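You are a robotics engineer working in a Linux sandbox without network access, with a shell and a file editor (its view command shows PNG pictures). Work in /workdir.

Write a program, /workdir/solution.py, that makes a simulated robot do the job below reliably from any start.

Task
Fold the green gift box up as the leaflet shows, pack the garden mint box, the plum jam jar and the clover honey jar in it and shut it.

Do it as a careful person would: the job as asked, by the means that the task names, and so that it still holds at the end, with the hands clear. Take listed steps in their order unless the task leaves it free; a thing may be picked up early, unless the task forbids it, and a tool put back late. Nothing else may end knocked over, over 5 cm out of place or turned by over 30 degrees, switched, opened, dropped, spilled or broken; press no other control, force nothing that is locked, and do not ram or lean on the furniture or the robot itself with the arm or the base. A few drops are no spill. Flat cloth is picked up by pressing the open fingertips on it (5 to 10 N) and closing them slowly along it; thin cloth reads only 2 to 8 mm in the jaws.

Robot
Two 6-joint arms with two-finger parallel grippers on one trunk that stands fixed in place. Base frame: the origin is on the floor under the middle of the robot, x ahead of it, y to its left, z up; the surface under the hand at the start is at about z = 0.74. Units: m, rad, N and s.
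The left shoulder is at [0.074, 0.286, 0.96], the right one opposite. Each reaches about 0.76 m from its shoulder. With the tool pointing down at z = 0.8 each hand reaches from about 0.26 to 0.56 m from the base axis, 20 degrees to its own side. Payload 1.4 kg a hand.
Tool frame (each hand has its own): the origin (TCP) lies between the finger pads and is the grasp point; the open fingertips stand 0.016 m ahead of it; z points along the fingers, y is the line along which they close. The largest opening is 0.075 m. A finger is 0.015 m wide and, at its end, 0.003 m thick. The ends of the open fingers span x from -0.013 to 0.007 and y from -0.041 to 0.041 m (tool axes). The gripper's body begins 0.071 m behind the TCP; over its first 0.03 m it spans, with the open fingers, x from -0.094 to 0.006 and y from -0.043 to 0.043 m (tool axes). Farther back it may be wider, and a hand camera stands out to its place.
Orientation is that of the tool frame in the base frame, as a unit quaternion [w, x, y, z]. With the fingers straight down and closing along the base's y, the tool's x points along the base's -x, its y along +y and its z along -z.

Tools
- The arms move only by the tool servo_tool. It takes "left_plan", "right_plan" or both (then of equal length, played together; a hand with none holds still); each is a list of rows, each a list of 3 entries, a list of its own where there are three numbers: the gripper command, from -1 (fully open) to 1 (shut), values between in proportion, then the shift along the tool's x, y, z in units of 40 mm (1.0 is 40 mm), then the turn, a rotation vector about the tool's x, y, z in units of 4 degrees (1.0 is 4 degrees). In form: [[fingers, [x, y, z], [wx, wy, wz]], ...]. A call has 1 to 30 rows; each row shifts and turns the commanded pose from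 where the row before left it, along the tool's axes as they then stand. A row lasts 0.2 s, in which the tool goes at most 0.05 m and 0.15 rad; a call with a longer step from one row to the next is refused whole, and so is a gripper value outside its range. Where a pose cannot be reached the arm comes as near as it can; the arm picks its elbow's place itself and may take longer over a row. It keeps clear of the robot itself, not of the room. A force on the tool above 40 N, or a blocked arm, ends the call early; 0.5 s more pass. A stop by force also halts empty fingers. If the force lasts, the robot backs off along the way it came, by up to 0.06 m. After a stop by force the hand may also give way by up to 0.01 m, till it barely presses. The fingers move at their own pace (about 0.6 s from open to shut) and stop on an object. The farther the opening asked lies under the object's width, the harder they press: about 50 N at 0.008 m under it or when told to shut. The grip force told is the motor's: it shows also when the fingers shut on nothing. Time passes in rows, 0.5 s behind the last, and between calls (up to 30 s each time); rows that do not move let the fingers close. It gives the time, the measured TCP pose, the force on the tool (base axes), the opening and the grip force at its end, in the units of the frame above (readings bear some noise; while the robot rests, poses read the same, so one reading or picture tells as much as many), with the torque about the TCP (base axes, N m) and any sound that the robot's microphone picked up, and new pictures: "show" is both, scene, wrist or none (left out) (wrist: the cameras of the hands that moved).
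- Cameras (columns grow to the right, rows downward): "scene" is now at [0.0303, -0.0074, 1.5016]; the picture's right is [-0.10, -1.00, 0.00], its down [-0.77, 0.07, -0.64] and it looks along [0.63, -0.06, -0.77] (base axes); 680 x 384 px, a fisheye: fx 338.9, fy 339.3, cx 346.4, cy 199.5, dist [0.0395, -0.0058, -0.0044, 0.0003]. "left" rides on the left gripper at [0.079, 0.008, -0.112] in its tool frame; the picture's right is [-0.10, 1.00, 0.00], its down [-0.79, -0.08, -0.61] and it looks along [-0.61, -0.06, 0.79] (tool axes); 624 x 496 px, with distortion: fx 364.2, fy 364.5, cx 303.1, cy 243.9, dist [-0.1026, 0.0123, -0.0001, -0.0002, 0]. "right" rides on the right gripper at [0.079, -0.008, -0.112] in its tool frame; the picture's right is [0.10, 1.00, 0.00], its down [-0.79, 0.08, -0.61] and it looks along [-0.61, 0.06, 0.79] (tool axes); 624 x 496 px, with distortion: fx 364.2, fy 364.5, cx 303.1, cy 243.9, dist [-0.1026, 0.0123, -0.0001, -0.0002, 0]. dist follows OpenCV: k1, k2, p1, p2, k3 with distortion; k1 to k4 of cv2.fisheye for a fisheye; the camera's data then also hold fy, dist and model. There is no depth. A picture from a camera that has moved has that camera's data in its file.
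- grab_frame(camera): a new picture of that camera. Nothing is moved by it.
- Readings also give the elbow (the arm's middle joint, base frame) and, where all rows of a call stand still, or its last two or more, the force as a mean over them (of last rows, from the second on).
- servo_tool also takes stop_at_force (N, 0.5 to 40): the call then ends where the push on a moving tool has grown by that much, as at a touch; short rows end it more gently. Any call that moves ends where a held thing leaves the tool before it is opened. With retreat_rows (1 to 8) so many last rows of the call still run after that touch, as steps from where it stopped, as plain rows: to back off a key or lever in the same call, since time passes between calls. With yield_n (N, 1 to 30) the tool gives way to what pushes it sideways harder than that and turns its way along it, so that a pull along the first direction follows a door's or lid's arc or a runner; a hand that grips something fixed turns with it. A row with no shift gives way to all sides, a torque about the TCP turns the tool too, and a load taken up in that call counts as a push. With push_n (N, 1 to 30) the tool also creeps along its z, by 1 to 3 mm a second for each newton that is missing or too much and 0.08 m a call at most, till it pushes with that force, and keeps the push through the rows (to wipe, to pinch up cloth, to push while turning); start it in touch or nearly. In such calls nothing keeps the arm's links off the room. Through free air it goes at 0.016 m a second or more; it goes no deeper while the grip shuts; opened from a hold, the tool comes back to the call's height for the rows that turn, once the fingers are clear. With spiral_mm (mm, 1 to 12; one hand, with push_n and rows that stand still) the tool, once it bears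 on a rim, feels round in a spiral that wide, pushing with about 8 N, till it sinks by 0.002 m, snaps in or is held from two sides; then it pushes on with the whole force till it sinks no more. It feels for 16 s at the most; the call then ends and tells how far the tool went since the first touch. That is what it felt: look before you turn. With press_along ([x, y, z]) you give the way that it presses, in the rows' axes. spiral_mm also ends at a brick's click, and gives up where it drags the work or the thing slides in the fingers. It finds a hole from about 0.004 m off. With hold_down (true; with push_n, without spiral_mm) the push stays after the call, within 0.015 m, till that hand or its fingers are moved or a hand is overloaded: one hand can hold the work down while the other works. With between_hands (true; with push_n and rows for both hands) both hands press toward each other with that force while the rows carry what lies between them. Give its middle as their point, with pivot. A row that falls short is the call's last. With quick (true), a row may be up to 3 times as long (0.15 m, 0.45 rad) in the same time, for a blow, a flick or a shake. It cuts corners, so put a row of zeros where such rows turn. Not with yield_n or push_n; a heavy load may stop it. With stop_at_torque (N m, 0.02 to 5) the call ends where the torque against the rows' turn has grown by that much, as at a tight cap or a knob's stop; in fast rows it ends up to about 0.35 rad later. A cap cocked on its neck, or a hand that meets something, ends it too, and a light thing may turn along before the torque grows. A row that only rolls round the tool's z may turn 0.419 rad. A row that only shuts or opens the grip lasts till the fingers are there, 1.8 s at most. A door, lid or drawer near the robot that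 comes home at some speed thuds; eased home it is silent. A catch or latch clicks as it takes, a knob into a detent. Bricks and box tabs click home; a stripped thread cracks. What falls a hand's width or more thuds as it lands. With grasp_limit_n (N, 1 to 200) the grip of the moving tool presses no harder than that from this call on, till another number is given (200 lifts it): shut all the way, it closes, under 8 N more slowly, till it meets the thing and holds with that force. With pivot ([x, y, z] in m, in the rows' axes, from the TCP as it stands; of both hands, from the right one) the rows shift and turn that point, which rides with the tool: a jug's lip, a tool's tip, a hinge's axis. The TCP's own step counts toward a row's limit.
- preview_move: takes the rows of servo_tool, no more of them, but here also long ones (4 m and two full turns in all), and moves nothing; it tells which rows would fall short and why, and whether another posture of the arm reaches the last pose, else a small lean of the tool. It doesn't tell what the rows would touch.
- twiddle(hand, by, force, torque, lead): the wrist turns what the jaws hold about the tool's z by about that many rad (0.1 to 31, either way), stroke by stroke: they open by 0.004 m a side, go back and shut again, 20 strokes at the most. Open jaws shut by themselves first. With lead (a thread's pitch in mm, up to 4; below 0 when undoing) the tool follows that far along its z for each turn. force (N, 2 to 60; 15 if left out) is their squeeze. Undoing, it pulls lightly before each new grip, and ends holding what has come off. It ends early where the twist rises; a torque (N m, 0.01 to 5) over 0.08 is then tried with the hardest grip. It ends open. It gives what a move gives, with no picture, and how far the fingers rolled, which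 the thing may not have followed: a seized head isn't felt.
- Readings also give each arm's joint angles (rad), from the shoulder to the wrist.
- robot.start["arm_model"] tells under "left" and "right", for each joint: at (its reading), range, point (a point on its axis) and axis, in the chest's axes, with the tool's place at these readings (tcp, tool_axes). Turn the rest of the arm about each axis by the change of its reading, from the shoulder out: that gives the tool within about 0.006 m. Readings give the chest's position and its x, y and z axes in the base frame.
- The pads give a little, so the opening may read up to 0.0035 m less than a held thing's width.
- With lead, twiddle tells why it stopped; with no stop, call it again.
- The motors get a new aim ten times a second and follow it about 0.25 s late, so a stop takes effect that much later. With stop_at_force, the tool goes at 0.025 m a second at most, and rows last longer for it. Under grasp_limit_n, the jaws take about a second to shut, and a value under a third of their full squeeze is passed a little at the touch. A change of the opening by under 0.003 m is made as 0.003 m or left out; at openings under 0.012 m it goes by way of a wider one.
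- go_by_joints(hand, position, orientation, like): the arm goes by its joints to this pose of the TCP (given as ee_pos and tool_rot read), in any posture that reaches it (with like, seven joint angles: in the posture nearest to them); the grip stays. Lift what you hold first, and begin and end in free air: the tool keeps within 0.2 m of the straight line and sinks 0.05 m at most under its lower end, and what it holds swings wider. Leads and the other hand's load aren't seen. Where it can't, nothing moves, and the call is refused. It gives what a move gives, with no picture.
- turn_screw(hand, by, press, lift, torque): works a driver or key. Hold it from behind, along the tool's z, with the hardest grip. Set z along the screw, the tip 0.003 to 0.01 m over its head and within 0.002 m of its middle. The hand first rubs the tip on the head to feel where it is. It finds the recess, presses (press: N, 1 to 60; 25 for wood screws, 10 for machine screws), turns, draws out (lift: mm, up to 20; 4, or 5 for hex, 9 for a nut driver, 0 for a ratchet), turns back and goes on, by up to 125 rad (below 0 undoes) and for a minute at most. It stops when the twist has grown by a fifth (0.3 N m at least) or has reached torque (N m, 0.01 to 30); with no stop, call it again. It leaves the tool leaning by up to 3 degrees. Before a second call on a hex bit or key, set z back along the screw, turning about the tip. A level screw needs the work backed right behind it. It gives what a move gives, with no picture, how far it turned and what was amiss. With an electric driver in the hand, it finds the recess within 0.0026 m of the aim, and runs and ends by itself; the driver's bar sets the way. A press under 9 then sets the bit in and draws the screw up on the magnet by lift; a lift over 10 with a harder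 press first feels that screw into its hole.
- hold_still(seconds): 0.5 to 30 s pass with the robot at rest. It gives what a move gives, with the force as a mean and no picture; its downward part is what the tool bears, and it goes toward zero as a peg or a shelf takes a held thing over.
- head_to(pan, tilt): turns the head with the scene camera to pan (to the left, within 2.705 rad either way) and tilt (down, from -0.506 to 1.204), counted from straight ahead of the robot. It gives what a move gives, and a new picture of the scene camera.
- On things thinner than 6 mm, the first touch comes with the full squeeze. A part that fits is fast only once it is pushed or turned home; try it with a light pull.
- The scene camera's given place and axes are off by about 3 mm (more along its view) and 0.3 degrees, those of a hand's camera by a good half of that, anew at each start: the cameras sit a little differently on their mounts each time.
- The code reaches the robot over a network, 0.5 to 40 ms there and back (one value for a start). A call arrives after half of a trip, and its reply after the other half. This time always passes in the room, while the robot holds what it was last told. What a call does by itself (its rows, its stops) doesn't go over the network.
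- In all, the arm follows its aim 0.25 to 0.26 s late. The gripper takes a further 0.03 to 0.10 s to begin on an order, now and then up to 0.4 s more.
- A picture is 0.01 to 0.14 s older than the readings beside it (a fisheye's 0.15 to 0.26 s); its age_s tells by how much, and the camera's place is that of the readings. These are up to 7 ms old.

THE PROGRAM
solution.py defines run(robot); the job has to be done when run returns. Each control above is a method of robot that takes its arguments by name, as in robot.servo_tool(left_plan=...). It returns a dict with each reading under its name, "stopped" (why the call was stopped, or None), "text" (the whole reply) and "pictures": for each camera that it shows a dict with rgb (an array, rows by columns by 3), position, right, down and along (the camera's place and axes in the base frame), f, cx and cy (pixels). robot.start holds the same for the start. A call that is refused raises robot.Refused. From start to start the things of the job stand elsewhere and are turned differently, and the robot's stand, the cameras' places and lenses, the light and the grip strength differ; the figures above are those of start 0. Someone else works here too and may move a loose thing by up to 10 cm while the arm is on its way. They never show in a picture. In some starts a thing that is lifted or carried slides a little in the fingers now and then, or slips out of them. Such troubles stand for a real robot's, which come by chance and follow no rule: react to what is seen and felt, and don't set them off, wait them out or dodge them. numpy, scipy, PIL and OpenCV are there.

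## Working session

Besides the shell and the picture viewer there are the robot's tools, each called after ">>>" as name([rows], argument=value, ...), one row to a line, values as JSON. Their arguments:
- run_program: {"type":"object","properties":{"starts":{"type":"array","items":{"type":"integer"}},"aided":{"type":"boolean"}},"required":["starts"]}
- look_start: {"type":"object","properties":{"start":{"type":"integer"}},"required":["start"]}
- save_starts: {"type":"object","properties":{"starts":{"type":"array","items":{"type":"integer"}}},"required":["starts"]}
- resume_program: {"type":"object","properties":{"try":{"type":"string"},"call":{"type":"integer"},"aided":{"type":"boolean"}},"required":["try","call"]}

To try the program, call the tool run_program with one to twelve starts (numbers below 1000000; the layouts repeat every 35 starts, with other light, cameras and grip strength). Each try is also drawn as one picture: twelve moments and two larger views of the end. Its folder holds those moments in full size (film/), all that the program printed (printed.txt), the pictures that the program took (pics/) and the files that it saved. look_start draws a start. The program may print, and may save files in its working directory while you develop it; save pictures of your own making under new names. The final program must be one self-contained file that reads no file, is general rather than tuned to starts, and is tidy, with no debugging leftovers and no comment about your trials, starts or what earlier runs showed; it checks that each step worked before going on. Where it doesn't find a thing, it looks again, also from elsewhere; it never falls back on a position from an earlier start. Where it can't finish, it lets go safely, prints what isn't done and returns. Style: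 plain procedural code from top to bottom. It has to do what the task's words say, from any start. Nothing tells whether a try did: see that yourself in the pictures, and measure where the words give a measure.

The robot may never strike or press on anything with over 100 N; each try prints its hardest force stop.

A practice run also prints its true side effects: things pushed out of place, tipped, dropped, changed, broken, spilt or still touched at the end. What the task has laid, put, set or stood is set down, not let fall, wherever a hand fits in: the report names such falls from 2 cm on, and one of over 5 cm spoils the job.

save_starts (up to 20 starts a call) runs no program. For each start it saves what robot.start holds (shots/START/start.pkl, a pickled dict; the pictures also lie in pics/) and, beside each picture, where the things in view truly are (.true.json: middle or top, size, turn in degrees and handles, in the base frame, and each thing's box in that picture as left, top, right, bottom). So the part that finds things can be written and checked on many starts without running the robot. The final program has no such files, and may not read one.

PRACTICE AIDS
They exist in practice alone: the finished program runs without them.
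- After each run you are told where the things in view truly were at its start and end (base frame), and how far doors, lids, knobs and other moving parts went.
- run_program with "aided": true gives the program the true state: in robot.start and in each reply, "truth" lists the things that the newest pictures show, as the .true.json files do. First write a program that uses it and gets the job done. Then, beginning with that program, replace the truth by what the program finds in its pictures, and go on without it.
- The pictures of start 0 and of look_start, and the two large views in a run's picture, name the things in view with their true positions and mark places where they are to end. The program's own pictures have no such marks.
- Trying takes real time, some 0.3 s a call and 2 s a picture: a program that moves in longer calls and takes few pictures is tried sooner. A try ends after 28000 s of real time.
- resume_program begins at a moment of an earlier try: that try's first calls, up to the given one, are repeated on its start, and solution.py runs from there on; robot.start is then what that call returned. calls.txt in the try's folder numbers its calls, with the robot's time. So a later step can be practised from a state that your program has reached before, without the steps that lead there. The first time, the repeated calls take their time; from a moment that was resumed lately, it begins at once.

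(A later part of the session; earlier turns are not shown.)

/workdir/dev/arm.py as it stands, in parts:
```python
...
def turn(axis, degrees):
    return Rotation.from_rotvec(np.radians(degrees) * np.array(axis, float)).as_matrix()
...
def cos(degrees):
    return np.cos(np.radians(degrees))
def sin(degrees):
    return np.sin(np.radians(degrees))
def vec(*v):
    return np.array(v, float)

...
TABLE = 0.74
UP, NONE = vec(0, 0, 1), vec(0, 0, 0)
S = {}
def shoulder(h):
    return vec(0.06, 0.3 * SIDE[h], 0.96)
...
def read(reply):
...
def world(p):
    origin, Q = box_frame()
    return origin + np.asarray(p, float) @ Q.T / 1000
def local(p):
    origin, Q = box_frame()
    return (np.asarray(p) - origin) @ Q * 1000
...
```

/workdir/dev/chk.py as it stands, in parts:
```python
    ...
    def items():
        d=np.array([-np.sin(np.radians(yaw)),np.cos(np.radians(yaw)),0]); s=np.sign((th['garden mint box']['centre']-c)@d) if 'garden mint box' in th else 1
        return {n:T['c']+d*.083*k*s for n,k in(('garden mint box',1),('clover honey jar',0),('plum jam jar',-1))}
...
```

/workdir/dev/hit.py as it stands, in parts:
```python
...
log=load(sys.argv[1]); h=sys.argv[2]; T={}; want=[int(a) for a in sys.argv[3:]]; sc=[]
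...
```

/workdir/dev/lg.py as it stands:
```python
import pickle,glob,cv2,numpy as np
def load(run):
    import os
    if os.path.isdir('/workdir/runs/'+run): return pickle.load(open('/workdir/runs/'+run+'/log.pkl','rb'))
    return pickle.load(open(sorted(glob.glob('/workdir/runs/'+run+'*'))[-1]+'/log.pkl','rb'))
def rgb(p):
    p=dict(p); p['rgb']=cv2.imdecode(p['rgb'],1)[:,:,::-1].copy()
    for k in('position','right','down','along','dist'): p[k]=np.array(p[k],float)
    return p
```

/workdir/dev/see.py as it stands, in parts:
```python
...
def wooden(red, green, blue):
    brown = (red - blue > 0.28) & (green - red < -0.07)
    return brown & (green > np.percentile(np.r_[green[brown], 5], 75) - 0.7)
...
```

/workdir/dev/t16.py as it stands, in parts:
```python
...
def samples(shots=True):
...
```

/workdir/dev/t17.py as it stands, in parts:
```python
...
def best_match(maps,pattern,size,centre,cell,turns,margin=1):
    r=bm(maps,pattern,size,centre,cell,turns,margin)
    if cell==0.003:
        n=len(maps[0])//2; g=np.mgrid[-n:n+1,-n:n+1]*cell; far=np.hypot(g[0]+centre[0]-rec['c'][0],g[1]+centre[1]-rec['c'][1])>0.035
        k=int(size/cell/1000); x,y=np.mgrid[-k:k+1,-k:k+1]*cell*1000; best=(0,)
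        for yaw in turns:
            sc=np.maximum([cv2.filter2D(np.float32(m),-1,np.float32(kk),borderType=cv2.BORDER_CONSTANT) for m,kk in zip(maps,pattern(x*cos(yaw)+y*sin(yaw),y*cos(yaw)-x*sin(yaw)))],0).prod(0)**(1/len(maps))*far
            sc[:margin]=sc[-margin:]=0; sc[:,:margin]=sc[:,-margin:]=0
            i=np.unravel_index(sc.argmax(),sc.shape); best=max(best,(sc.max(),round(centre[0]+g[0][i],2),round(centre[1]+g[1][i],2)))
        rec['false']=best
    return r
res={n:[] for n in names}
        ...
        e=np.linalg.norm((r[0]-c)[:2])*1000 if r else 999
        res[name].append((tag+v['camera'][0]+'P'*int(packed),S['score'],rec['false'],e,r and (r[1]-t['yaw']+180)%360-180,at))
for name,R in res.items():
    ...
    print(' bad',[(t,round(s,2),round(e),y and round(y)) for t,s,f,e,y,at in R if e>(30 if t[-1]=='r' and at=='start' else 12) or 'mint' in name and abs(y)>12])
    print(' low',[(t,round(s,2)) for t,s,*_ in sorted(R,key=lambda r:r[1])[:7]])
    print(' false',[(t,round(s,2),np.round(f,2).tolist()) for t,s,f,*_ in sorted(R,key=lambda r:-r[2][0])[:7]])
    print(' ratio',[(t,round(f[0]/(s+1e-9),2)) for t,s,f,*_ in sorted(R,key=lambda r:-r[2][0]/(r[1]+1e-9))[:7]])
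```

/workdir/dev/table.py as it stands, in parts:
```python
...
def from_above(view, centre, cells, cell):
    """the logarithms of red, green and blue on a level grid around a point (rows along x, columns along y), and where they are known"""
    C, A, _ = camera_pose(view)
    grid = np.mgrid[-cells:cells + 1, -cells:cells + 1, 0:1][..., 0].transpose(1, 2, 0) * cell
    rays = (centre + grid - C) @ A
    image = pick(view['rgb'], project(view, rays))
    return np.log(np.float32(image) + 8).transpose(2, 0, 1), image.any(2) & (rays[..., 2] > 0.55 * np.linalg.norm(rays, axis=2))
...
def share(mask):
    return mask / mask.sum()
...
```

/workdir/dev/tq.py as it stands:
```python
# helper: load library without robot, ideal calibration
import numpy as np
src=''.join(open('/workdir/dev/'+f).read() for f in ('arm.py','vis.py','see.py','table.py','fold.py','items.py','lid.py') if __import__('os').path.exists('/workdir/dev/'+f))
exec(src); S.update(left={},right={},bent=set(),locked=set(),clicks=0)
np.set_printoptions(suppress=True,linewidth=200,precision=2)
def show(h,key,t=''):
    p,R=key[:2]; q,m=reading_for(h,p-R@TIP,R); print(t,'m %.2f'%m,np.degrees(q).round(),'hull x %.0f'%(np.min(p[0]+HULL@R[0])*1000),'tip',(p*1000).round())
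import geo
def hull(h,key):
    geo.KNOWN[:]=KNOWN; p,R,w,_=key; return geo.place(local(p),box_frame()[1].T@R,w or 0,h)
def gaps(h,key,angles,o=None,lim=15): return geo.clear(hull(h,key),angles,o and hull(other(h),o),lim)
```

View /workdir/dev/t.jpg

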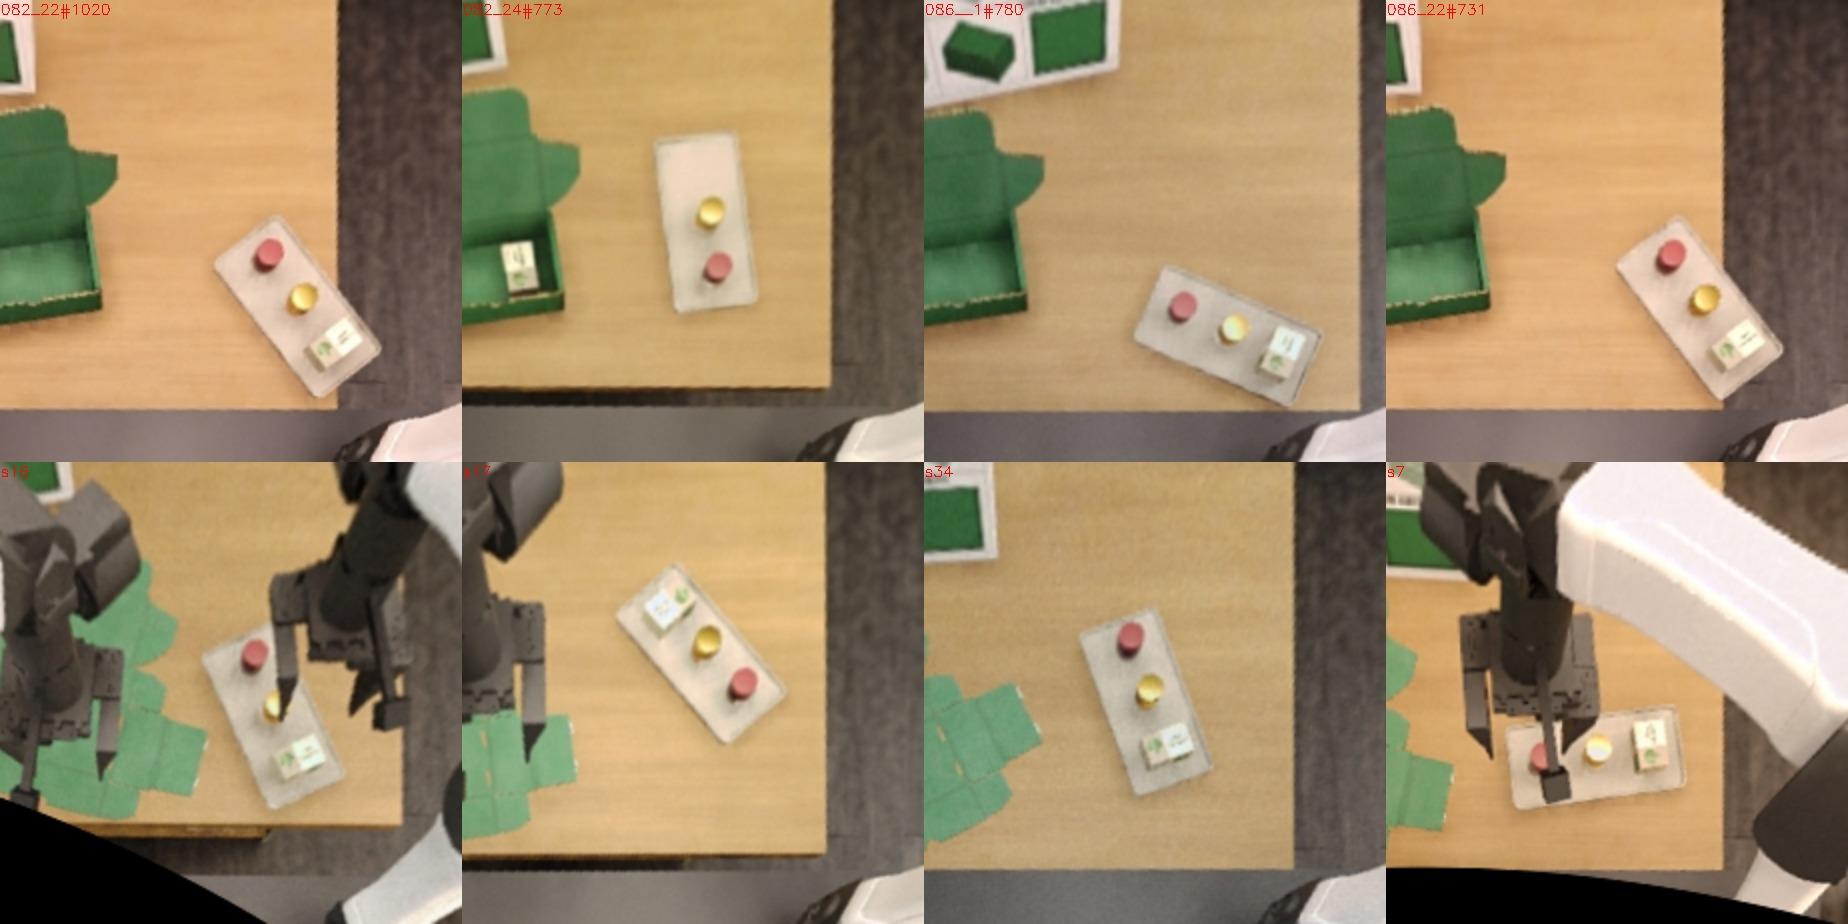

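```bash
cd /workdir/dev && cat > t19.py <<'E'
exec(open('t16.py').read().split("if __name__")[0])
import matplotlib; matplotlib.use('Agg'); import matplotlib.pyplot as plt
E
cat > t19.py <<'E'
exec(open('t16.py').read().split("if __name__")[0])
D={}; ims=[]
for tag,at,v,th in samples():
    if at=='clear_the_way' or (at=='start' and v['camera']!='scene'): continue
    L=np.log(np.float32(v['rgb'])+8); w=np.median(L[v['wood']>0],0); D.setdefault('wood abs',[]).append([w[1]-w[0],w[1]-w[2],w[1]])
    def add(k,c,r):
        col,known=from_above(v,c,r,0.001); g=np.hypot(*np.mgrid[-r:r+1,-r:r+1])<=r
        if not known.all() or np.percentile(col.max(0),5)<4.4: return
        x=col[:,g].T-w; D.setdefault(k+' '+v['camera'][0]+'P'*int((np.abs(local(c)[:2])<[100,60]).all() and at=='pack'),[]).append(np.median(np.c_[x[:,1]-x[:,0],x[:,1]-x[:,2],x[:,1]],0))
        if k=='honey':
            col,_=from_above(v,c,36,.001); im=np.uint8(np.exp(col.transpose(1,2,0))-8)[:,:,::-1].copy(); ims.append(im)
    for n,t in th.items():
        c=vec(*t['centre'])
        if 'plum' in n: add('plum',c+UP*.014,15)
        if 'honey' in n: add('honey',c+UP*.014,15)
        if 'mint' in n:
            Q=turn(UP,t['yaw']); add('leaf',c+UP*.013+Q@[.018,-.0025,0],7); add('white',c+UP*.013+Q@[-.018,0,0],14)
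        if 'tray' in n: add('tray',c+turn(UP,t['yaw'])@[.048,.04,-.002],8)
    if at in('seek','pack') and v['camera']=='scene': add('card',world((0,60,150)),15)
for k in sorted(D): print(k.ljust(9),len(D[k]),np.percentile(D[k],[3,50,97],axis=0).T.round(2).tolist())
ims=ims[:24*5]
while len(ims)%24: ims.append(ims[0]*0)
cv2.imwrite('t.jpg',np.vstack([np.hstack(ims[i:i+24]) for i in range(0,len(ims),24)]),[1,92])
E
python3 t19.py | sed -E 's/([0-9]\.[0-9]{2})[0-9]+/\1/g'
```

```text
Traceback (most recent call last):
  File "/workdir/dev/t19.py", line 13, in <module>
    c=vec(*t['centre'])
           ~^^^^^^^^^^
KeyError: 'centre'
```

View /workdir/dev/t.jpg

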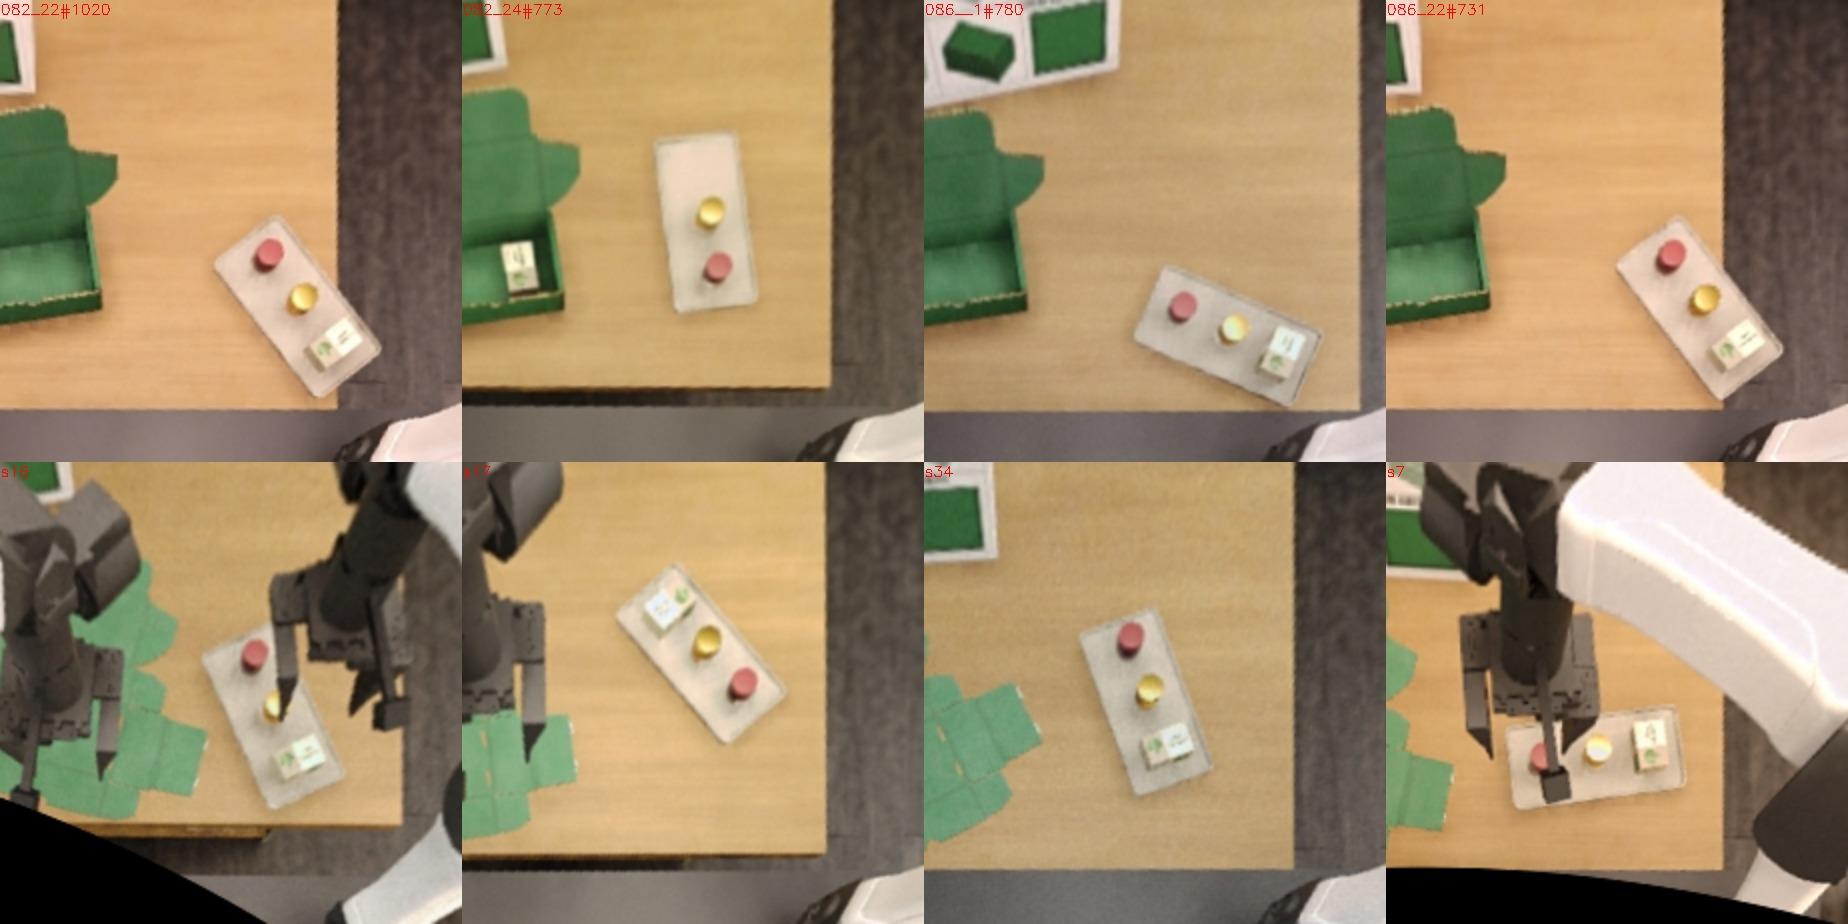

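```bash
cd /workdir/dev && sed -i "s/^        c=vec(\*t\['centre'\])$/        if 'centre' not in t or 'gift box' in n: continue\n        c=vec(*t['centre'])/" t19.py && python3 t19.py | sed -E 's/([0-9]\.[0-9]{2})[0-9]+/\1/g'
```

```text
card s    37 [[0.59, 0.68, 0.74], [-0.02, 0.05, 0.08], [-0.49, -0.41, -0.22]]
card sP   7 [[0.6, 0.74, 0.75], [-0.01, 0.04, 0.06], [-0.49, -0.42, -0.25]]
honey r   49 [[-0.02, 0.13, 0.26], [-0.32, 0.15, 0.56], [-0.22, 0.4, 0.56]]
honey s   68 [[0.04, 0.1, 0.24], [-0.12, 0.13, 0.39], [0.02, 0.34, 0.55]]
honey sP  6 [[0.07, 0.08, 0.11], [-0.12, 0.22, 0.46], [0.08, 0.15, 0.26]]
leaf r    23 [[0.23, 0.34, 0.49], [-0.17, -0.03, 0.15], [-0.35, 0.12, 0.28]]
leaf s    58 [[0.23, 0.28, 0.36], [-0.19, -0.12, -0.02], [-0.01, 0.18, 0.27]]
leaf sP   18 [[0.25, 0.3, 0.37], [-0.18, -0.08, 0.01], [-0.04, 0.09, 0.18]]
plum r    50 [[-0.51, -0.37, -0.25], [-0.39, -0.36, -0.2], [-0.59, -0.36, -0.12]]
plum s    63 [[-0.53, -0.31, -0.2], [-0.41, -0.36, -0.31], [-0.71, -0.26, -0.13]]
plum sP   10 [[-0.63, -0.52, -0.42], [-0.34, -0.33, -0.32], [-0.82, -0.67, -0.58]]
tray r    51 [[0.13, 0.16, 0.21], [-0.36, -0.3, -0.15], [0.13, 0.21, 0.36]]
tray s    65 [[0.13, 0.16, 0.2], [-0.36, -0.32, -0.26], [0.14, 0.28, 0.36]]
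white r   19 [[0.12, 0.18, 0.45], [-0.36, -0.25, -0.0], [-0.43, 0.46, 0.64]]
white s   59 [[0.16, 0.2, 0.25], [-0.36, -0.3, -0.24], [0.31, 0.42, 0.56]]
white sP  18 [[0.15, 0.17, 0.23], [-0.31, -0.29, -0.25], [0.32, 0.36, 0.41]]
wood abs  152 [[-0.29, -0.23, -0.15], [0.27, 0.43, 0.5], [4.86, 5.04, 5.25]]
```

View /workdir/dev/t.jpg

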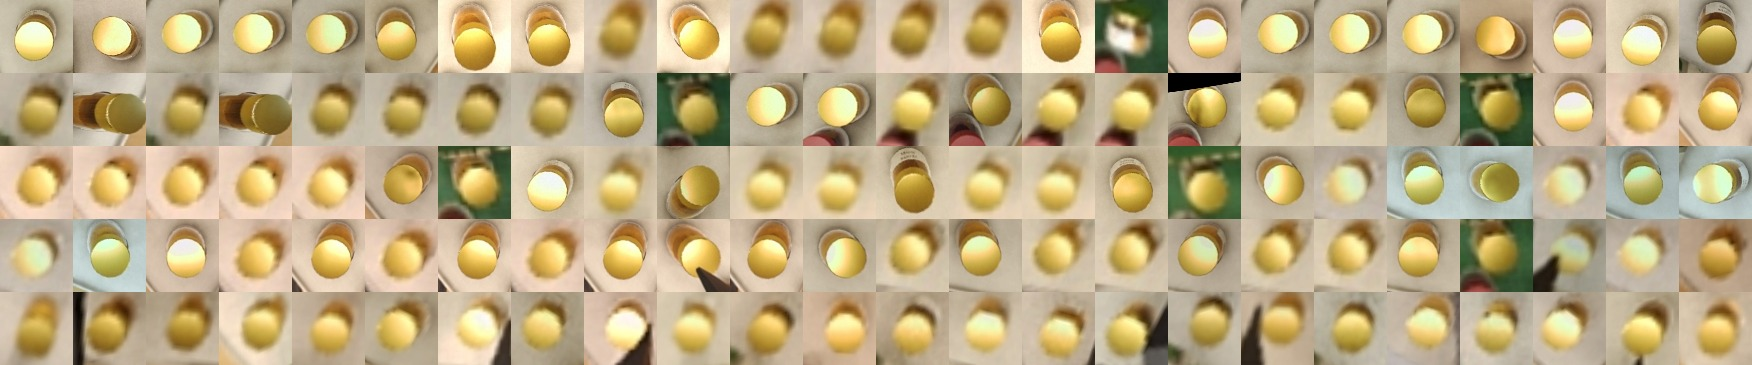

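```bash
cd /workdir/dev && mkdir -p old/v8 && cp *.py old/v8/ && cat > d1.py <<'E'
def ramp(values, low, high):
    return np.clip((values - low) / (high - low), 0, 1)
def lid_pattern(x, y):
    r = np.hypot(x, y)
    lid = (share(r < 21) + share((r > 15) & (r < 21))) / 2
    return [lid - share((r > 23) & (r < 31) & (x * cos(a) + y * sin(a) > 0.6 * r)) for a in range(0, 360, 90)]
def mint_pattern(x, y):
    leaf, top = np.hypot(x - 18, y + 2.5), (np.abs(x) < 35) & (np.abs(y) < 22.5)
    white, around = top & (x < 0), (np.abs(x + 17.5) < 25) & (np.abs(y) < 30)
    return [share(leaf < 9) - share(top & (leaf > 14) & (leaf < 26)), share(white) - share(around & ~white), share(white)]
def mint_looks(green, yellow, light):
    return [ramp(2 * green + yellow, 0.1, 0.5) * ramp(green, 0.16, 0.26), 5 * np.clip(light, 0.05, 0.6), (yellow < -0.1) * (np.abs(green - 0.2) < 0.15)]
def plum_looks(green, yellow, light):
    return [ramp(-2 * green - yellow, 0.2, 0.9) * (yellow < -0.15)] * 4
def honey_looks(green, yellow, light):
    return [ramp(2 * green + yellow + 1.5 * np.maximum(light - 0.3, 0), 0.05, 0.3) * ramp(green, -0.05, 0.03) * (green < 0.32)] * 4
LOOKS = {'garden mint box': (26, mint_looks, mint_pattern, range(0, 360, 8), 0.3),
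         'plum jam jar': (34, plum_looks, lid_pattern, [0], 0.3),
         'clover honey jar': (34, honey_looks, lid_pattern, [0], 0.3)}
def combine(scores):
    return (np.min(scores, 0) + np.mean(np.minimum(scores, 2 * np.min(scores, 0)), 0)) / 2
def best_match(maps, pattern, size, centre, cell, turns, margin=1):
    n, best = int(size / cell / 1000), (None, 0, -np.inf)
    x, y = np.mgrid[-n:n + 1, -n:n + 1] * cell * 1000
    for yaw in turns:
        kernels = pattern(x * cos(yaw) + y * sin(yaw), y * cos(yaw) - x * sin(yaw))
        scores = [cv2.filter2D(np.float32(image), -1, np.float32(kernel), borderType=cv2.BORDER_CONSTANT) for image, kernel in zip(maps, kernels)]
        score = combine(scores)[margin:-margin, margin:-margin]
        if score.max() > best[2]:
            best = centre + cell * vec(*(np.array(np.unravel_index(score.argmax(), score.shape)) - len(score) // 2), 0), yaw, score.max()
    return best
def find_item(name, view, near, span, packed=False):
    """gives the place of the item's foot and its turn, or None"""
    height, looks, pattern, turns, least = LOOKS[name]
    centre = vec(*near[:2], TABLE + 0.004 + height / 1000)
    wood = np.log(np.median(view['rgb'][view['wood'] > 0], 0) + 8)
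    for cell in (0.003, 0.001):
        cells = int((span + 0.045) / cell)
        colours, known = from_above(view, centre, cells, cell)
        red, green, blue = colours - wood[:, None, None]
        places = centre + np.mgrid[-cells:cells + 1, -cells:cells + 1, 0:1][..., 0].transpose(1, 2, 0) * cell
        known &= (np.maximum(red, green) > -0.7) & (green - red < 0.55)
        if not packed:
            known &= (np.abs(local(places)[..., :2]) > [104, 66]).any(2) & (np.linalg.norm((places - shoulder('right'))[..., :2], axis=2) < 0.62)
        maps = [image * known for image in looks(green - red, green - blue, green)]
        centre, yaw, score = best_match(maps, pattern, 54, centre, cell, turns, int(0.045 / cell))
        span, turns = 0.006, np.arange(yaw - 8, yaw + 9, 2) if len(turns) > 1 else turns
    S['score'] = score
    return (centre - UP * height / 1000, yaw) if score > least else None
E
python3 - <<'E'
import re
s=open('/workdir/dev/t17.py').read()
s=s.replace("sc=np.maximum([cv2","sc=combine([cv2").replace("y*cos(yaw)-x*sin(yaw)))],0).prod(0)**(1/len(maps))*far","y*cos(yaw)-x*sin(yaw)))])*far")
s=s.replace("    print(' low'","    E=np.array([r[3] for r in R if r[5]=='look_closely' and r[3]<20]); Y=np.array([r[4] for r in R if r[5]=='look_closely' and r[3]<20]); print(' close err',np.percentile(E,[50,90,100]).round(1),np.abs(Y).max(), 'scene',np.percentile([r[3] for r in R if r[5]=='seek' and r[3]<20],[50,90,100]).round(1))\n    print(' low'")
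s=s.replace("[:7]])","[:6]])").replace("    print(' ratio'","    0 and print(' ratio'")
open('/workdir/dev/t17.py','w').write(s)
E
time python3 t17.py d1.py garden plum clover | sed -E "s/np.float[0-9]*//g; s/[()']//g"
```

```text
garden mint box 108 least 0.3
 bad [078_30#664r, 1.03, 12, -2, 082_22#1395r, 0.16, 999, None, 086_22#796r, 0.81, 92, -180, s10r, 0.47, 51, -44, s29s, 0.4, 28, 115]
 close err [ 4.1 10.2 12.1] 4.0 scene [3.2 4.2 7.6]
 low [082_22#1395r, 0.16, s29s, 0.4, s10r, 0.47, s17s, 0.64, 082_24#739s, 0.65, 086__1#780s, 0.66]
 false [086_22#796r, 0.81, [0.81, 0.34, -0.29], s15s, 1.04, [0.75, 0.34, -0.06], 086_22#764r, 0.89, [0.72, 0.28, -0.32], 086_22#735r, 0.78, [0.71, 0.28, -0.32], 077_11#706sP, 0.94, [0.7, 0.36, 0.09], 077_11#671sP, 0.92, [0.7, 0.36, 0.09]]
plum jam jar 123 least 0.3
 bad [077_11#60r, 0.09, 999, None, 077_11#642s, 0.25, 999, None, 077_11#646r, 0.22, 999, None, 077_11#671s, 0.31, 27, -72, 077_11#677s, 0.25, 999, None, 077_11#680r, 0.19, 999, None, s11s, 0.21, 999, None, s16r, 0.81, 31, -115, s24r, 0.82, 42, 82, s25r, 0.16, 999, None, s33s, 0.02, 999, None, s8r, 0.0, 999, None]
 close err [3.2 6.4 7.3] 169.0 scene [3.6 4.9 6. ]
 low [s8r, 0.0, s33s, 0.02, 077_11#60r, 0.09, s25r, 0.16, 077_11#680r, 0.19, s11s, 0.21]
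 false [s24r, 0.82, [0.8, 0.43, -0.2], s16r, 0.81, [0.51, 0.55, -0.22], s25r, 0.16, [0.17, 0.44, -0.29], s30r, 0.9, [0.13, 0.47, -0.13], s2r, 0.87, [0.06, 0.46, -0.14], s23r, 0.92, [0.03, 0.55, -0.2]]
clover honey jar 145 least 0.3
 bad [077_11#750sP, 0.3, 999, None, 078_30#635r, 0.68, 85, 118, 078_30#664r, 0.71, 85, 118, 082_22#1024r, 0.55, 81, -128, 086__1#784r, 0.34, 83, -156, 086__1#823r, 0.3, 999, None, 086__1#855r, 0.5, 83, -156, 086_22#735r, 0.47, 88, -127, 086_22#764r, 0.37, 82, -127, 086_22#796r, 0.4, 80, -127, 086_22#802r, 0.62, 81, -127, s20s, 0.44, 77, 68, s24r, 0.1, 999, None, s32r, 0.4, 81, 123, s34r, 0.6, 107, -110, s7s, 0.54, 125, 172]
 close err [ 6.1  8.5 10.4] 169.0 scene [3.2 6.9 8.1]
 low [s24r, 0.1, 077_11#750sP, 0.3, 086__1#823r, 0.3, 077_11#58r, 0.3, 086__1#784r, 0.34, 082_24#783r, 0.36]
 false [078_30#664r, 0.71, [0.75, 0.64, -0.25], s22r, 0.74, [0.75, 0.28, -0.12], s12r, 0.8, [0.73, 0.27, -0.18], s29r, 0.68, [0.72, 0.52, -0.22], 078_30#635r, 0.68, [0.71, 0.64, -0.25], 086_22#799r, 0.73, [0.66, 0.29, -0.38]]
real	1m31.673s
user	1m31.053s
sys	0m0.272s
```

```bash
cd /workdir/dev && python3 - <<'E'
s=open('d1.py').read()
a=s.index('def mint_looks'); b=s.index('LOOKS =')
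s=s[:a]+'''def mint_looks(green, yellow, light):
    return [3 * ramp(green, 0.15, 0.45) * ramp(-light, -0.45, -0.35), 5 * np.clip(light, 0.05, 0.6), (yellow < -0.05) * (np.abs(green - 0.2) < 0.15)]
def plum_looks(green, yellow, light):
    return [ramp(-green - yellow, 0.15, 0.65) * (green < -0.05)] * 4
def honey_looks(green, yellow, light):
    return [ramp(light + yellow - green, -0.25, 0.4)] * 4
'''+s[b:]
open('d1.py','w').write(s)
E
time python3 t17.py d1.py garden plum clover | sed -E "s/np.float[0-9]*//g; s/[()']//g"
```

```text
garden mint box 108 least 0.3
 bad [078_30#635r, 1.18, 12, 0.0, 078_30#664r, 1.21, 13, 0.0, 082_22#1058sP, 0.98, 16, -46, 082_22#1159sP, 1.03, 16, -46, 082_22#1395r, 0.19, 999, None, 086_22#796r, 0.85, 41, 124, s10r, 0.85, 19, 114, s29s, 0.5, 232, -101]
 close err [ 4.1 10.5 12.5] 4.0 scene [3.2 4.4 8.5]
 low [082_22#1395r, 0.19, s29s, 0.5, s17s, 0.74, 077_11#646r, 0.74, s16r, 0.77, s6r, 0.81]
 false [077_11#671sP, 1.08, [1.0, 0.36, 0.09], 077_11#706sP, 1.07, [1.0, 0.36, 0.09], 077_11#750sP, 1.08, [0.95, 0.36, 0.09], 081__5#726sP, 1.2, [0.9, 0.37, 0.09], 081__5#686sP, 1.19, [0.9, 0.36, 0.09], 081__5#768sP, 1.18, [0.89, 0.37, 0.09]]
plum jam jar 123 least 0.3
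 bad [077_11#60r, 0.09, 999, None, 077_11#642s, 0.24, 999, None, 077_11#646r, 0.21, 999, None, 077_11#671s, 0.3, 999, None, 077_11#677s, 0.23, 999, None, 077_11#680r, 0.19, 999, None, s11s, 0.21, 999, None, s16r, 0.81, 31, -115, s24r, 0.83, 42, 82, s25r, 0.6, 31, 124, s33s, 0.0, 999, None, s8r, 0.0, 999, None]
 close err [3.6 6.4 7.3] 169.0 scene [3.2 4.6 6. ]
 low [s8r, 0.0, s33s, 0.0, 077_11#60r, 0.09, 077_11#680r, 0.19, s11s, 0.21, 077_11#646r, 0.21]
 false [s24r, 0.83, [0.81, 0.43, -0.2], s16r, 0.81, [0.53, 0.55, -0.22], s25r, 0.6, [0.43, 0.46, -0.28], s30r, 0.89, [0.12, 0.47, -0.13], s2r, 0.82, [0.06, 0.46, -0.14], s23r, 0.92, [0.04, 0.55, -0.2]]
clover honey jar 145 least 0.3
 bad [077_11#750sP, 0.23, 999, None, 086_22#735r, 0.31, 88, -127, 086_22#796r, 0.32, 79, -127, s24r, 0.05, 999, None, s7s, 0.27, 999, None]
 close err [5.  7.6 8.1] 169.0 scene [5.  7.7 9.2]
 low [s24r, 0.05, 077_11#750sP, 0.23, s7s, 0.27, 086_22#735r, 0.31, s2s, 0.31, 086_22#764r, 0.31]
 false [s34r, 0.46, [0.39, 0.42, -0.18], 086__1#823r, 0.64, [0.36, 0.28, -0.38], 082_22#1024r, 0.48, [0.33, 0.29, -0.35], s20s, 0.71, [0.32, 0.45, -0.19], s4s, 0.51, [0.32, 0.41, -0.23], 078_30#631s, 0.57, [0.32, 0.63, -0.25]]
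real	1m22.364s
user	1m22.136s
sys	0m0.240s
```

```bash
cd /workdir/dev && cat > t20.py <<'E'
exec(open('t16.py').read().split("if __name__")[0])
ims=[]
for tag,at,v,th in samples():
    if at=='start' and v['camera']=='scene':
        w=np.log(np.median(v['rgb'][v['wood']>0],0)+8); col,_=from_above(v,vec(.5,.0,.74),60,.005); m=wooden(*col); w2=np.median(col[:,m],1)
        print(tag,np.round([w[1]-w[0],w[1]-w[2],w[1],w2[1]-w2[0],w2[1]-w2[2],w2[1]],2),end='; ')
    if tag+v['camera'][0] in('s11s','077_11#646r','086_22#735r','086_22#796r','082_22#1058s','s7s'): ims.append(cv2.resize(v['rgb'][:,:,::-1],(560,400)))
cv2.imwrite('t.jpg',np.vstack([np.hstack(ims[:3]),np.hstack(ims[3:6])]))
E
python3 t20.py
```

```text
s0 [-0.16  0.39  4.92 -0.14  0.33  4.98]; s1 [-0.19  0.33  5.06 -0.19  0.32  5.09]; s10 [-0.31  0.48  4.82 -0.28  0.47  4.93]; s11 [-0.23  0.41  5.04 -0.21  0.36  5.12]; s12 [-0.24  0.47  4.97 -0.22  0.42  5.06]; s13 [-0.26  0.5   4.97 -0.25  0.45  4.98]; s14 [-0.29  0.5   4.91 -0.24  0.44  5.02]; s15 [-0.27  0.52  4.89 -0.27  0.49  4.91]; s16 [-0.25  0.43  4.96 -0.18  0.38  5.14]; s17 [-0.18  0.39  5.21 -0.17  0.35  5.24]; s18 [-0.27  0.46  4.98 -0.26  0.46  5.02]; s19 [-0.26  0.5   4.89 -0.25  0.48  4.96]; s2 [-0.2   0.4   5.19 -0.19  0.33  5.25]; s20 [-0.28  0.48  4.82 -0.23  0.47  4.98]; s21 [-0.26  0.47  4.81 -0.22  0.44  4.89]; s22 [-0.26  0.4   5.11 -0.25  0.35  5.16]; s23 [-0.28  0.48  4.83 -0.25  0.44  4.9 ]; s24 [-0.22  0.48  5.09 -0.19  0.43  5.16]; s25 [-0.26  0.48  5.02 -0.26  0.46  5.04]; s26 [-0.29  0.45  4.93 -0.29  0.47  5.04]; s27 [-0.26  0.5   4.97 -0.25  0.49  5.  ]; s28 [-0.22  0.43  5.05 -0.21  0.41  5.12]; s29 [-0.23  0.43  4.96 -0.22  0.41  5.09]; s3 [-0.21  0.41  5.04 -0.19  0.39  5.09]; s30 [-0.2   0.44  5.01 -0.18  0.37  5.07]; s31 [-0.25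  0.48  5.02 -0.24  0.45  5.04]; s32 [-0.21  0.44  5.   -0.2   0.42  5.02]; s33 [-0.24  0.43  4.88 -0.22  0.4   5.03]; s34 [-0.17  0.34  5.11 -0.17  0.34  5.12]; s4 [-0.23  0.39  4.98 -0.21  0.39  5.04]; s5 [-0.23  0.48  5.04 -0.22  0.45  5.05]; s6 [-0.24  0.46  5.08 -0.23  0.42  5.12]; s7 [-0.29  0.38  4.88 -0.23  0.4   5.14]; s8 [-0.2   0.41  5.08 -0.2   0.38  5.08]; s9 [-0.22  0.42  4.98 -0.2   0.39  5.02]; 
```

View /workdir/dev/t.jpg

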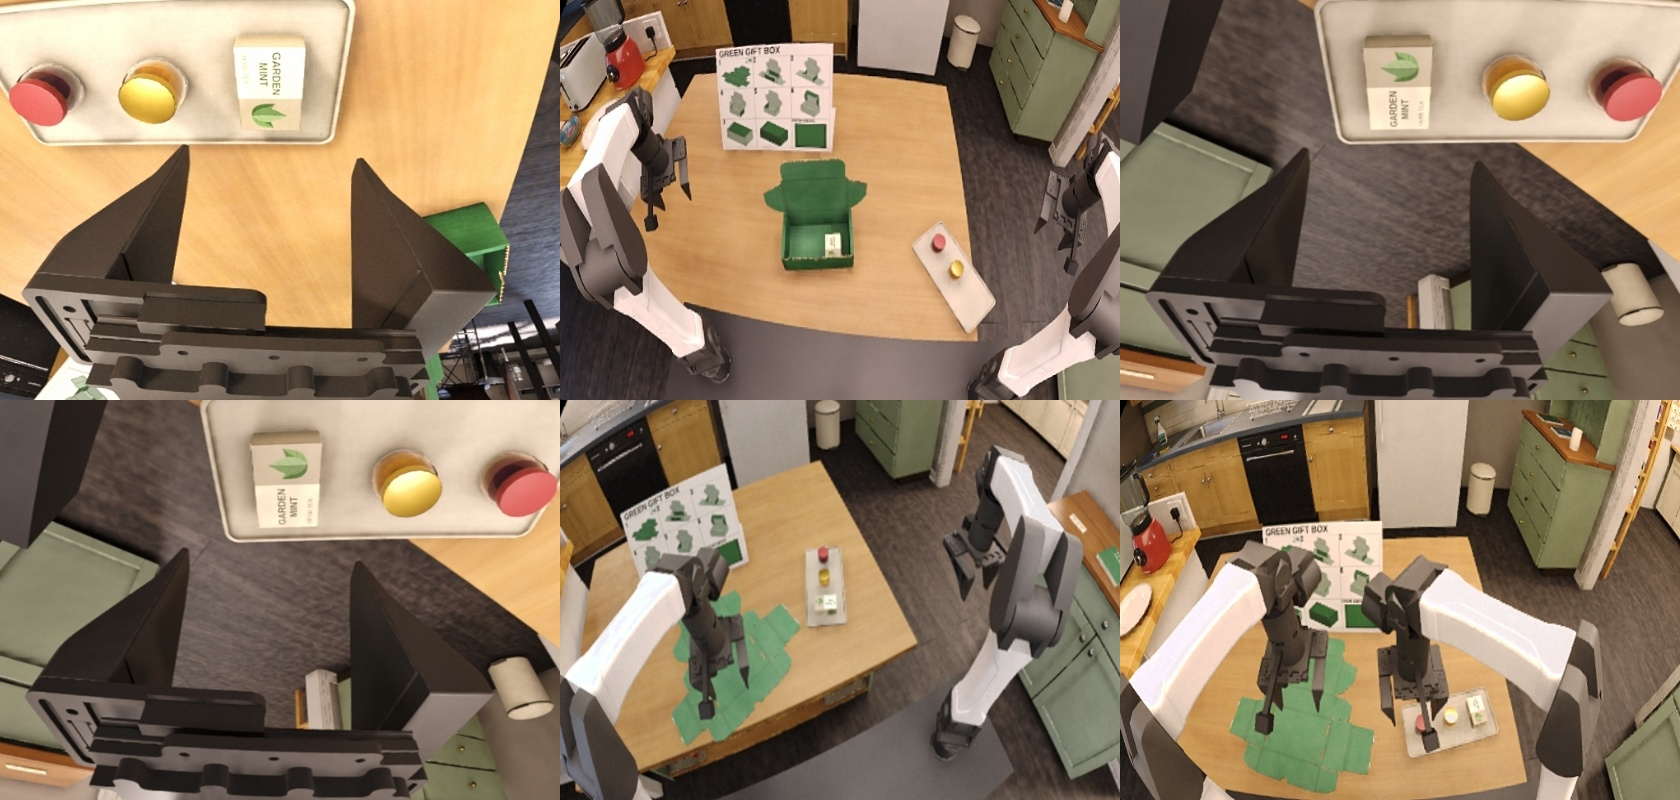

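```bash
cd /workdir/dev && python3 - <<'E'
s=open('d1.py').read()
a=s.index('def mint_pattern'); b=s.index('def plum_looks')
s=s[:a]+'''def mint_pattern(x, y):
    leaf, top = np.hypot(x - 18, y + 2.5), (np.abs(x) < 35) & (np.abs(y) < 22.5)
    white, around = top & (x < 0), (np.abs(x + 17.5) < 23) & (np.abs(y) < 28)
    return [share(leaf < 9) - share(top & (leaf > 14) & (leaf < 26)), share(white) - (share(around & ~white) + share(top & ~white)) / 2, share(white)]
def mint_looks(green, yellow, light):
    leaf = ramp(2 * green + yellow, 0.1, 0.6) * ramp(green, 0.15, 0.28) * ramp(-light, -0.42, -0.32)
    return [2 * leaf, 5 * np.clip(light, 0.05, 0.6), (yellow < -0.05) * (np.abs(green - 0.2) < 0.15)]
'''+s[b:]
s=s.replace(" & (np.linalg.norm((places - shoulder('right'))[..., :2], axis=2) < 0.62)","")
open('d1.py','w').write(s)
E
time python3 t17.py d1.py garden plum | sed -E "s/np.float[0-9]*//g; s/[()']//g"
```

```text
garden mint box 108 least 0.3
 bad [082_22#1395r, 0.17, 999, None, s10r, 0.97, 19, 110, s29s, 0.52, 29, 111, s6r, 0.77, 41, 109]
 close err [ 6.2  9.3 11.2] 6.0 scene [3.6 6.9 7.6]
 low [082_22#1395r, 0.17, s29s, 0.52, s17s, 0.63, 086_22#796r, 0.67, 082_24#53r, 0.7, s7s, 0.74]
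 false [077_11#706sP, 1.1, [1.02, 0.36, 0.09], 077_11#671sP, 1.1, [1.0, 0.36, 0.09], 077_11#750sP, 1.11, [0.97, 0.36, 0.09], 081__5#686sP, 1.2, [0.93, 0.36, 0.09], 081__5#726sP, 1.21, [0.89, 0.37, 0.09], 081__5#768sP, 1.19, [0.87, 0.37, 0.09]]
plum jam jar 123 least 0.3
 bad [s16r, 0.81, 31, -115, s24r, 0.83, 42, 82, s25r, 0.6, 31, 124, s33s, 0.0, 999, None, s8r, 0.0, 999, None]
 close err [3.6 6.4 7.3] 169.0 scene [3.2 4.4 6. ]
 low [s8r, 0.0, s33s, 0.0, s25r, 0.6, s0r, 0.64, 086__1#819s, 0.64, 086__1#780s, 0.64]
 false [s24r, 0.83, [0.81, 0.43, -0.2], s16r, 0.81, [0.53, 0.55, -0.22], s25r, 0.6, [0.43, 0.46, -0.28], s30r, 0.89, [0.12, 0.47, -0.13], s2r, 0.82, [0.06, 0.46, -0.14], s23r, 0.92, [0.04, 0.55, -0.2]]
real	1m19.417s
user	1m19.011s
sys	0m0.258s
```

```bash
cd /workdir/dev && python3 - <<'E'
s=open('d1.py').read()
s=s.replace("""        known &= (np.maximum(red, green) > -0.7) & (green - red < 0.55)
""","""        card = cv2.dilate(cv2.erode(np.uint8(green - red > 0.4), np.ones([int(0.024 / cell)] * 2)), np.ones([int(0.03 / cell)] * 2))
        known &= (np.maximum(red, green) > -0.7) & (green - red < 0.55) & (card == 0)
""")
open('d1.py','w').write(s)
s=open('t17.py').read()
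s=s.replace("        res[name].append(","        if r and e<15 and 'mint' in name and at!='start': B.setdefault(at+v['camera'],[]).append((r[0]-c)@turn(UP,t['yaw'])*1000)\n        res[name].append(").replace("res={","B={}; res={")
s+="for k,b in B.items(): print(k,np.mean(b,0)[:2].round(1),np.std(b,0)[:2].round(1))\n"
open('t17.py','w').write(s)
E
time python3 t17.py d1.py garden clover | sed -E "s/np.float[0-9]*//g; s/[()']//g"
```

```text
garden mint box 108 least 0.3
 bad [082_22#1395r, 0.05, 999, None, s10r, 0.97, 19, 110, s29s, 0.52, 29, 111, s6r, 0.77, 41, 109]
 close err [ 6.2  9.3 11.2] 6.0 scene [3.6 6.9 7.6]
 low [082_22#1395r, 0.05, s29s, 0.52, s17s, 0.63, 086_22#796r, 0.67, 082_24#53r, 0.7, s7s, 0.74]
 false [077_11#706sP, 1.1, [0.99, 0.36, 0.09], 077_11#750sP, 1.14, [0.88, 0.36, 0.09], 077_11#671sP, 1.11, [0.88, 0.36, 0.09], 081__5#686sP, 1.21, [0.86, 0.36, 0.09], 082_22#1103sP, 1.11, [0.83, 0.4, 0.1], 082_22#1159sP, 1.11, [0.81, 0.41, 0.09]]
clover honey jar 145 least 0.3
 bad [077_11#750sP, 0.23, 999, None, 086_22#735r, 0.31, 88, -127, 086_22#796r, 0.32, 79, -127, s24r, 0.05, 999, None, s7s, 0.24, 999, None]
 close err [5.  7.6 8.1] 169.0 scene [5.  7.7 9.2]
 low [s24r, 0.05, 077_11#750sP, 0.23, s7s, 0.24, 086_22#735r, 0.31, s2s, 0.31, 086_22#764r, 0.31]
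 false [s34r, 0.46, [0.39, 0.42, -0.18], 086__1#823r, 0.64, [0.36, 0.28, -0.38], 082_22#1024r, 0.48, [0.33, 0.29, -0.35], s20s, 0.71, [0.32, 0.45, -0.19], s4s, 0.51, [0.32, 0.41, -0.23], 078_30#631s, 0.57, [0.32, 0.63, -0.25]]
slide_trayright [6.5 1.9] [1.2 3.9]
seekscene [1.9 0.3] [3. 3.]
look_closelyright [ 2.2 -0.6] [5.3 3.4]
packscene [ 0.2 -1.5] [2.9 2.1]
real	1m19.116s
user	1m18.987s
sys	0m0.232s
```

```bash
cd /workdir/dev && python3 - <<'E'
s=open('d1.py').read()
s=s.replace("return [ramp(light + yellow - green, -0.25, 0.4)] * 4","return [ramp(light + yellow - green, -0.25, 0.4) * ramp(green, -0.1, -0.03)] * 4")
open('d1.py','w').write(s)
E
time python3 t17.py d1.py clover | sed -E "s/np.float[0-9]*//g; s/[()']//g"
```

```text
clover honey jar 145 least 0.3
 bad [077_11#750sP, 0.23, 999, None, 078_30#635r, 0.27, 999, None, 078_30#664r, 0.25, 999, None, 086_22#796r, 0.32, 79, -127, s24r, 0.05, 999, None, s7s, 0.24, 999, None]
 close err [3.9 6.7 8.1] 169.0 scene [3.9 6.2 7.1]
 low [s24r, 0.05, 077_11#750sP, 0.23, s7s, 0.24, 078_30#664r, 0.25, 078_30#635r, 0.27, s2s, 0.31]
 false [086__1#823r, 0.64, [0.36, 0.28, -0.38], 082_22#1024r, 0.51, [0.33, 0.29, -0.35], s20s, 0.71, [0.32, 0.45, -0.19], s4s, 0.52, [0.32, 0.41, -0.23], 078_30#631s, 0.57, [0.32, 0.63, -0.25], 078_30#660s, 0.56, [0.31, 0.63, -0.25]]
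real	0m6.503s
user	0m6.339s
sys	0m0.205s
```

```bash
cd /workdir/dev && cat > t21.py <<'E'
exec(open('t16.py').read().split("if __name__")[0]); exec(open('d1.py').read())
out={n:[] for n in LOOKS}
for tag,at,v,th in samples(False):
    if at not in('pack','seek'): continue
    for name in LOOKS:
        if name in th and (np.abs(local(vec(*th[name]['centre']))[:2])<[100,60]).all():
            find_item(name,v,vec(.45,-.18),.3); out[name].append((round(float(S['score']),2),tag))
for n,o in out.items(): print(n,len(o),sorted(o)[::-1][:6])
E
python3 t21.py
```

```text
garden mint box 31 [(0.52, '081__5#768'), (0.48, '081__5#686'), (0.45, '081__5#726'), (0.39, '082_24#829'), (0.38, '082_24#779'), (0.34, '082_24#866')]
plum jam jar 19 [(0.0, '086_28#864'), (0.0, '086_28#829'), (0.0, '086_28#823'), (0.0, '082_24#866'), (0.0, '082_24#829'), (0.0, '082_24#823')]
clover honey jar 6 [(0.08, '078_30#773'), (0.04, '082_22#1159'), (0.04, '077_11#750'), (0.03, '086_28#864'), (0.03, '082_24#866'), (0.03, '081__5#768')]
```

```bash
cd /workdir/dev && sed -i 's/ramp(light + yellow - green, -0.25, 0.4)/ramp(light + yellow - green, -0.08, 0.4)/; s/honey_looks, lid_pattern, \[0\], 0.3/honey_looks, lid_pattern, [0], 0.17/; s/range(0, 360, 8), 0.3/range(0, 360, 8), 0.5/' d1.py && python3 t17.py d1.py clover | sed -E "s/np.float[0-9]*//g; s/[()']//g"; cat >> t21.py <<'E'
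out={n:([],[]) for n in LOOKS}
for tag,at,v,th in samples(False):
    if at not in('pack','seek'): continue
    for name in LOOKS:
        if name in th:
            find_item(name,v,world(NONE),.075,True); out[name][int((np.abs(local(vec(*th[name]['centre']))[:2])<[100,60]).all())].append((round(float(S['score']),2),tag))
for n,(a,b) in out.items(): print(n,'absent',sorted(a)[::-1][:4],'present',sorted(b)[:4])
E
python3 t21.py | tail -4
```

```text
clover honey jar 145 least 0.17
 bad [077_11#750sP, 0.06, 999, None, 086_22#796r, 0.36, 80, -127, s24r, 0.04, 999, None]
 close err [4.  7.2 8.1] 169.0 scene [3.6 5.6 7.2]
 low [s24r, 0.04, 077_11#750sP, 0.06, s22s, 0.19, 078_30#664r, 0.24, s12s, 0.25, 078_30#635r, 0.26]
 false [082_22#1024r, 0.67, [0.37, 0.29, -0.35], 086_22#802r, 0.59, [0.37, 0.29, -0.37], 086_22#735r, 0.42, [0.36, 0.29, -0.37], 086_22#796r, 0.36, [0.35, 0.29, -0.37], 086_22#764r, 0.5, [0.34, 0.29, -0.37], 086__1#823r, 0.74, [0.32, 0.28, -0.38]]
clover honey jar 6 [(0.08, '078_30#773'), (0.05, '082_22#1159'), (0.05, '077_11#750'), (0.04, '081__5#768'), (0.03, '086_28#864'), (0.03, '082_24#866')]
garden mint box absent [(0.05, '082_24#739'), (0.05, '078_30#660'), (0.05, '077_11#642'), (0.04, '086_28#752')] present [(1.01, '082_24#823'), (1.02, '082_24#773'), (1.02, '082_24#866'), (1.03, '082_24#829')]
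plum jam jar absent [(0.0, '086__1#851'), (0.0, '086__1#819'), (0.0, '086__1#780'), (0.0, '086_28#791')] present [(0.76, '082_22#1115'), (0.78, '078_30#773'), (0.78, '082_24#866'), (0.79, '082_24#823')]
clover honey jar absent [(0.1, '078_30#733'), (0.09, '078_30#695'), (0.08, '086_28#829'), (0.07, '086_28#791')] present [(0.06, '077_11#750'), (0.46, '082_24#866'), (0.5, '081__5#768'), (0.51, '082_22#1159')]
```

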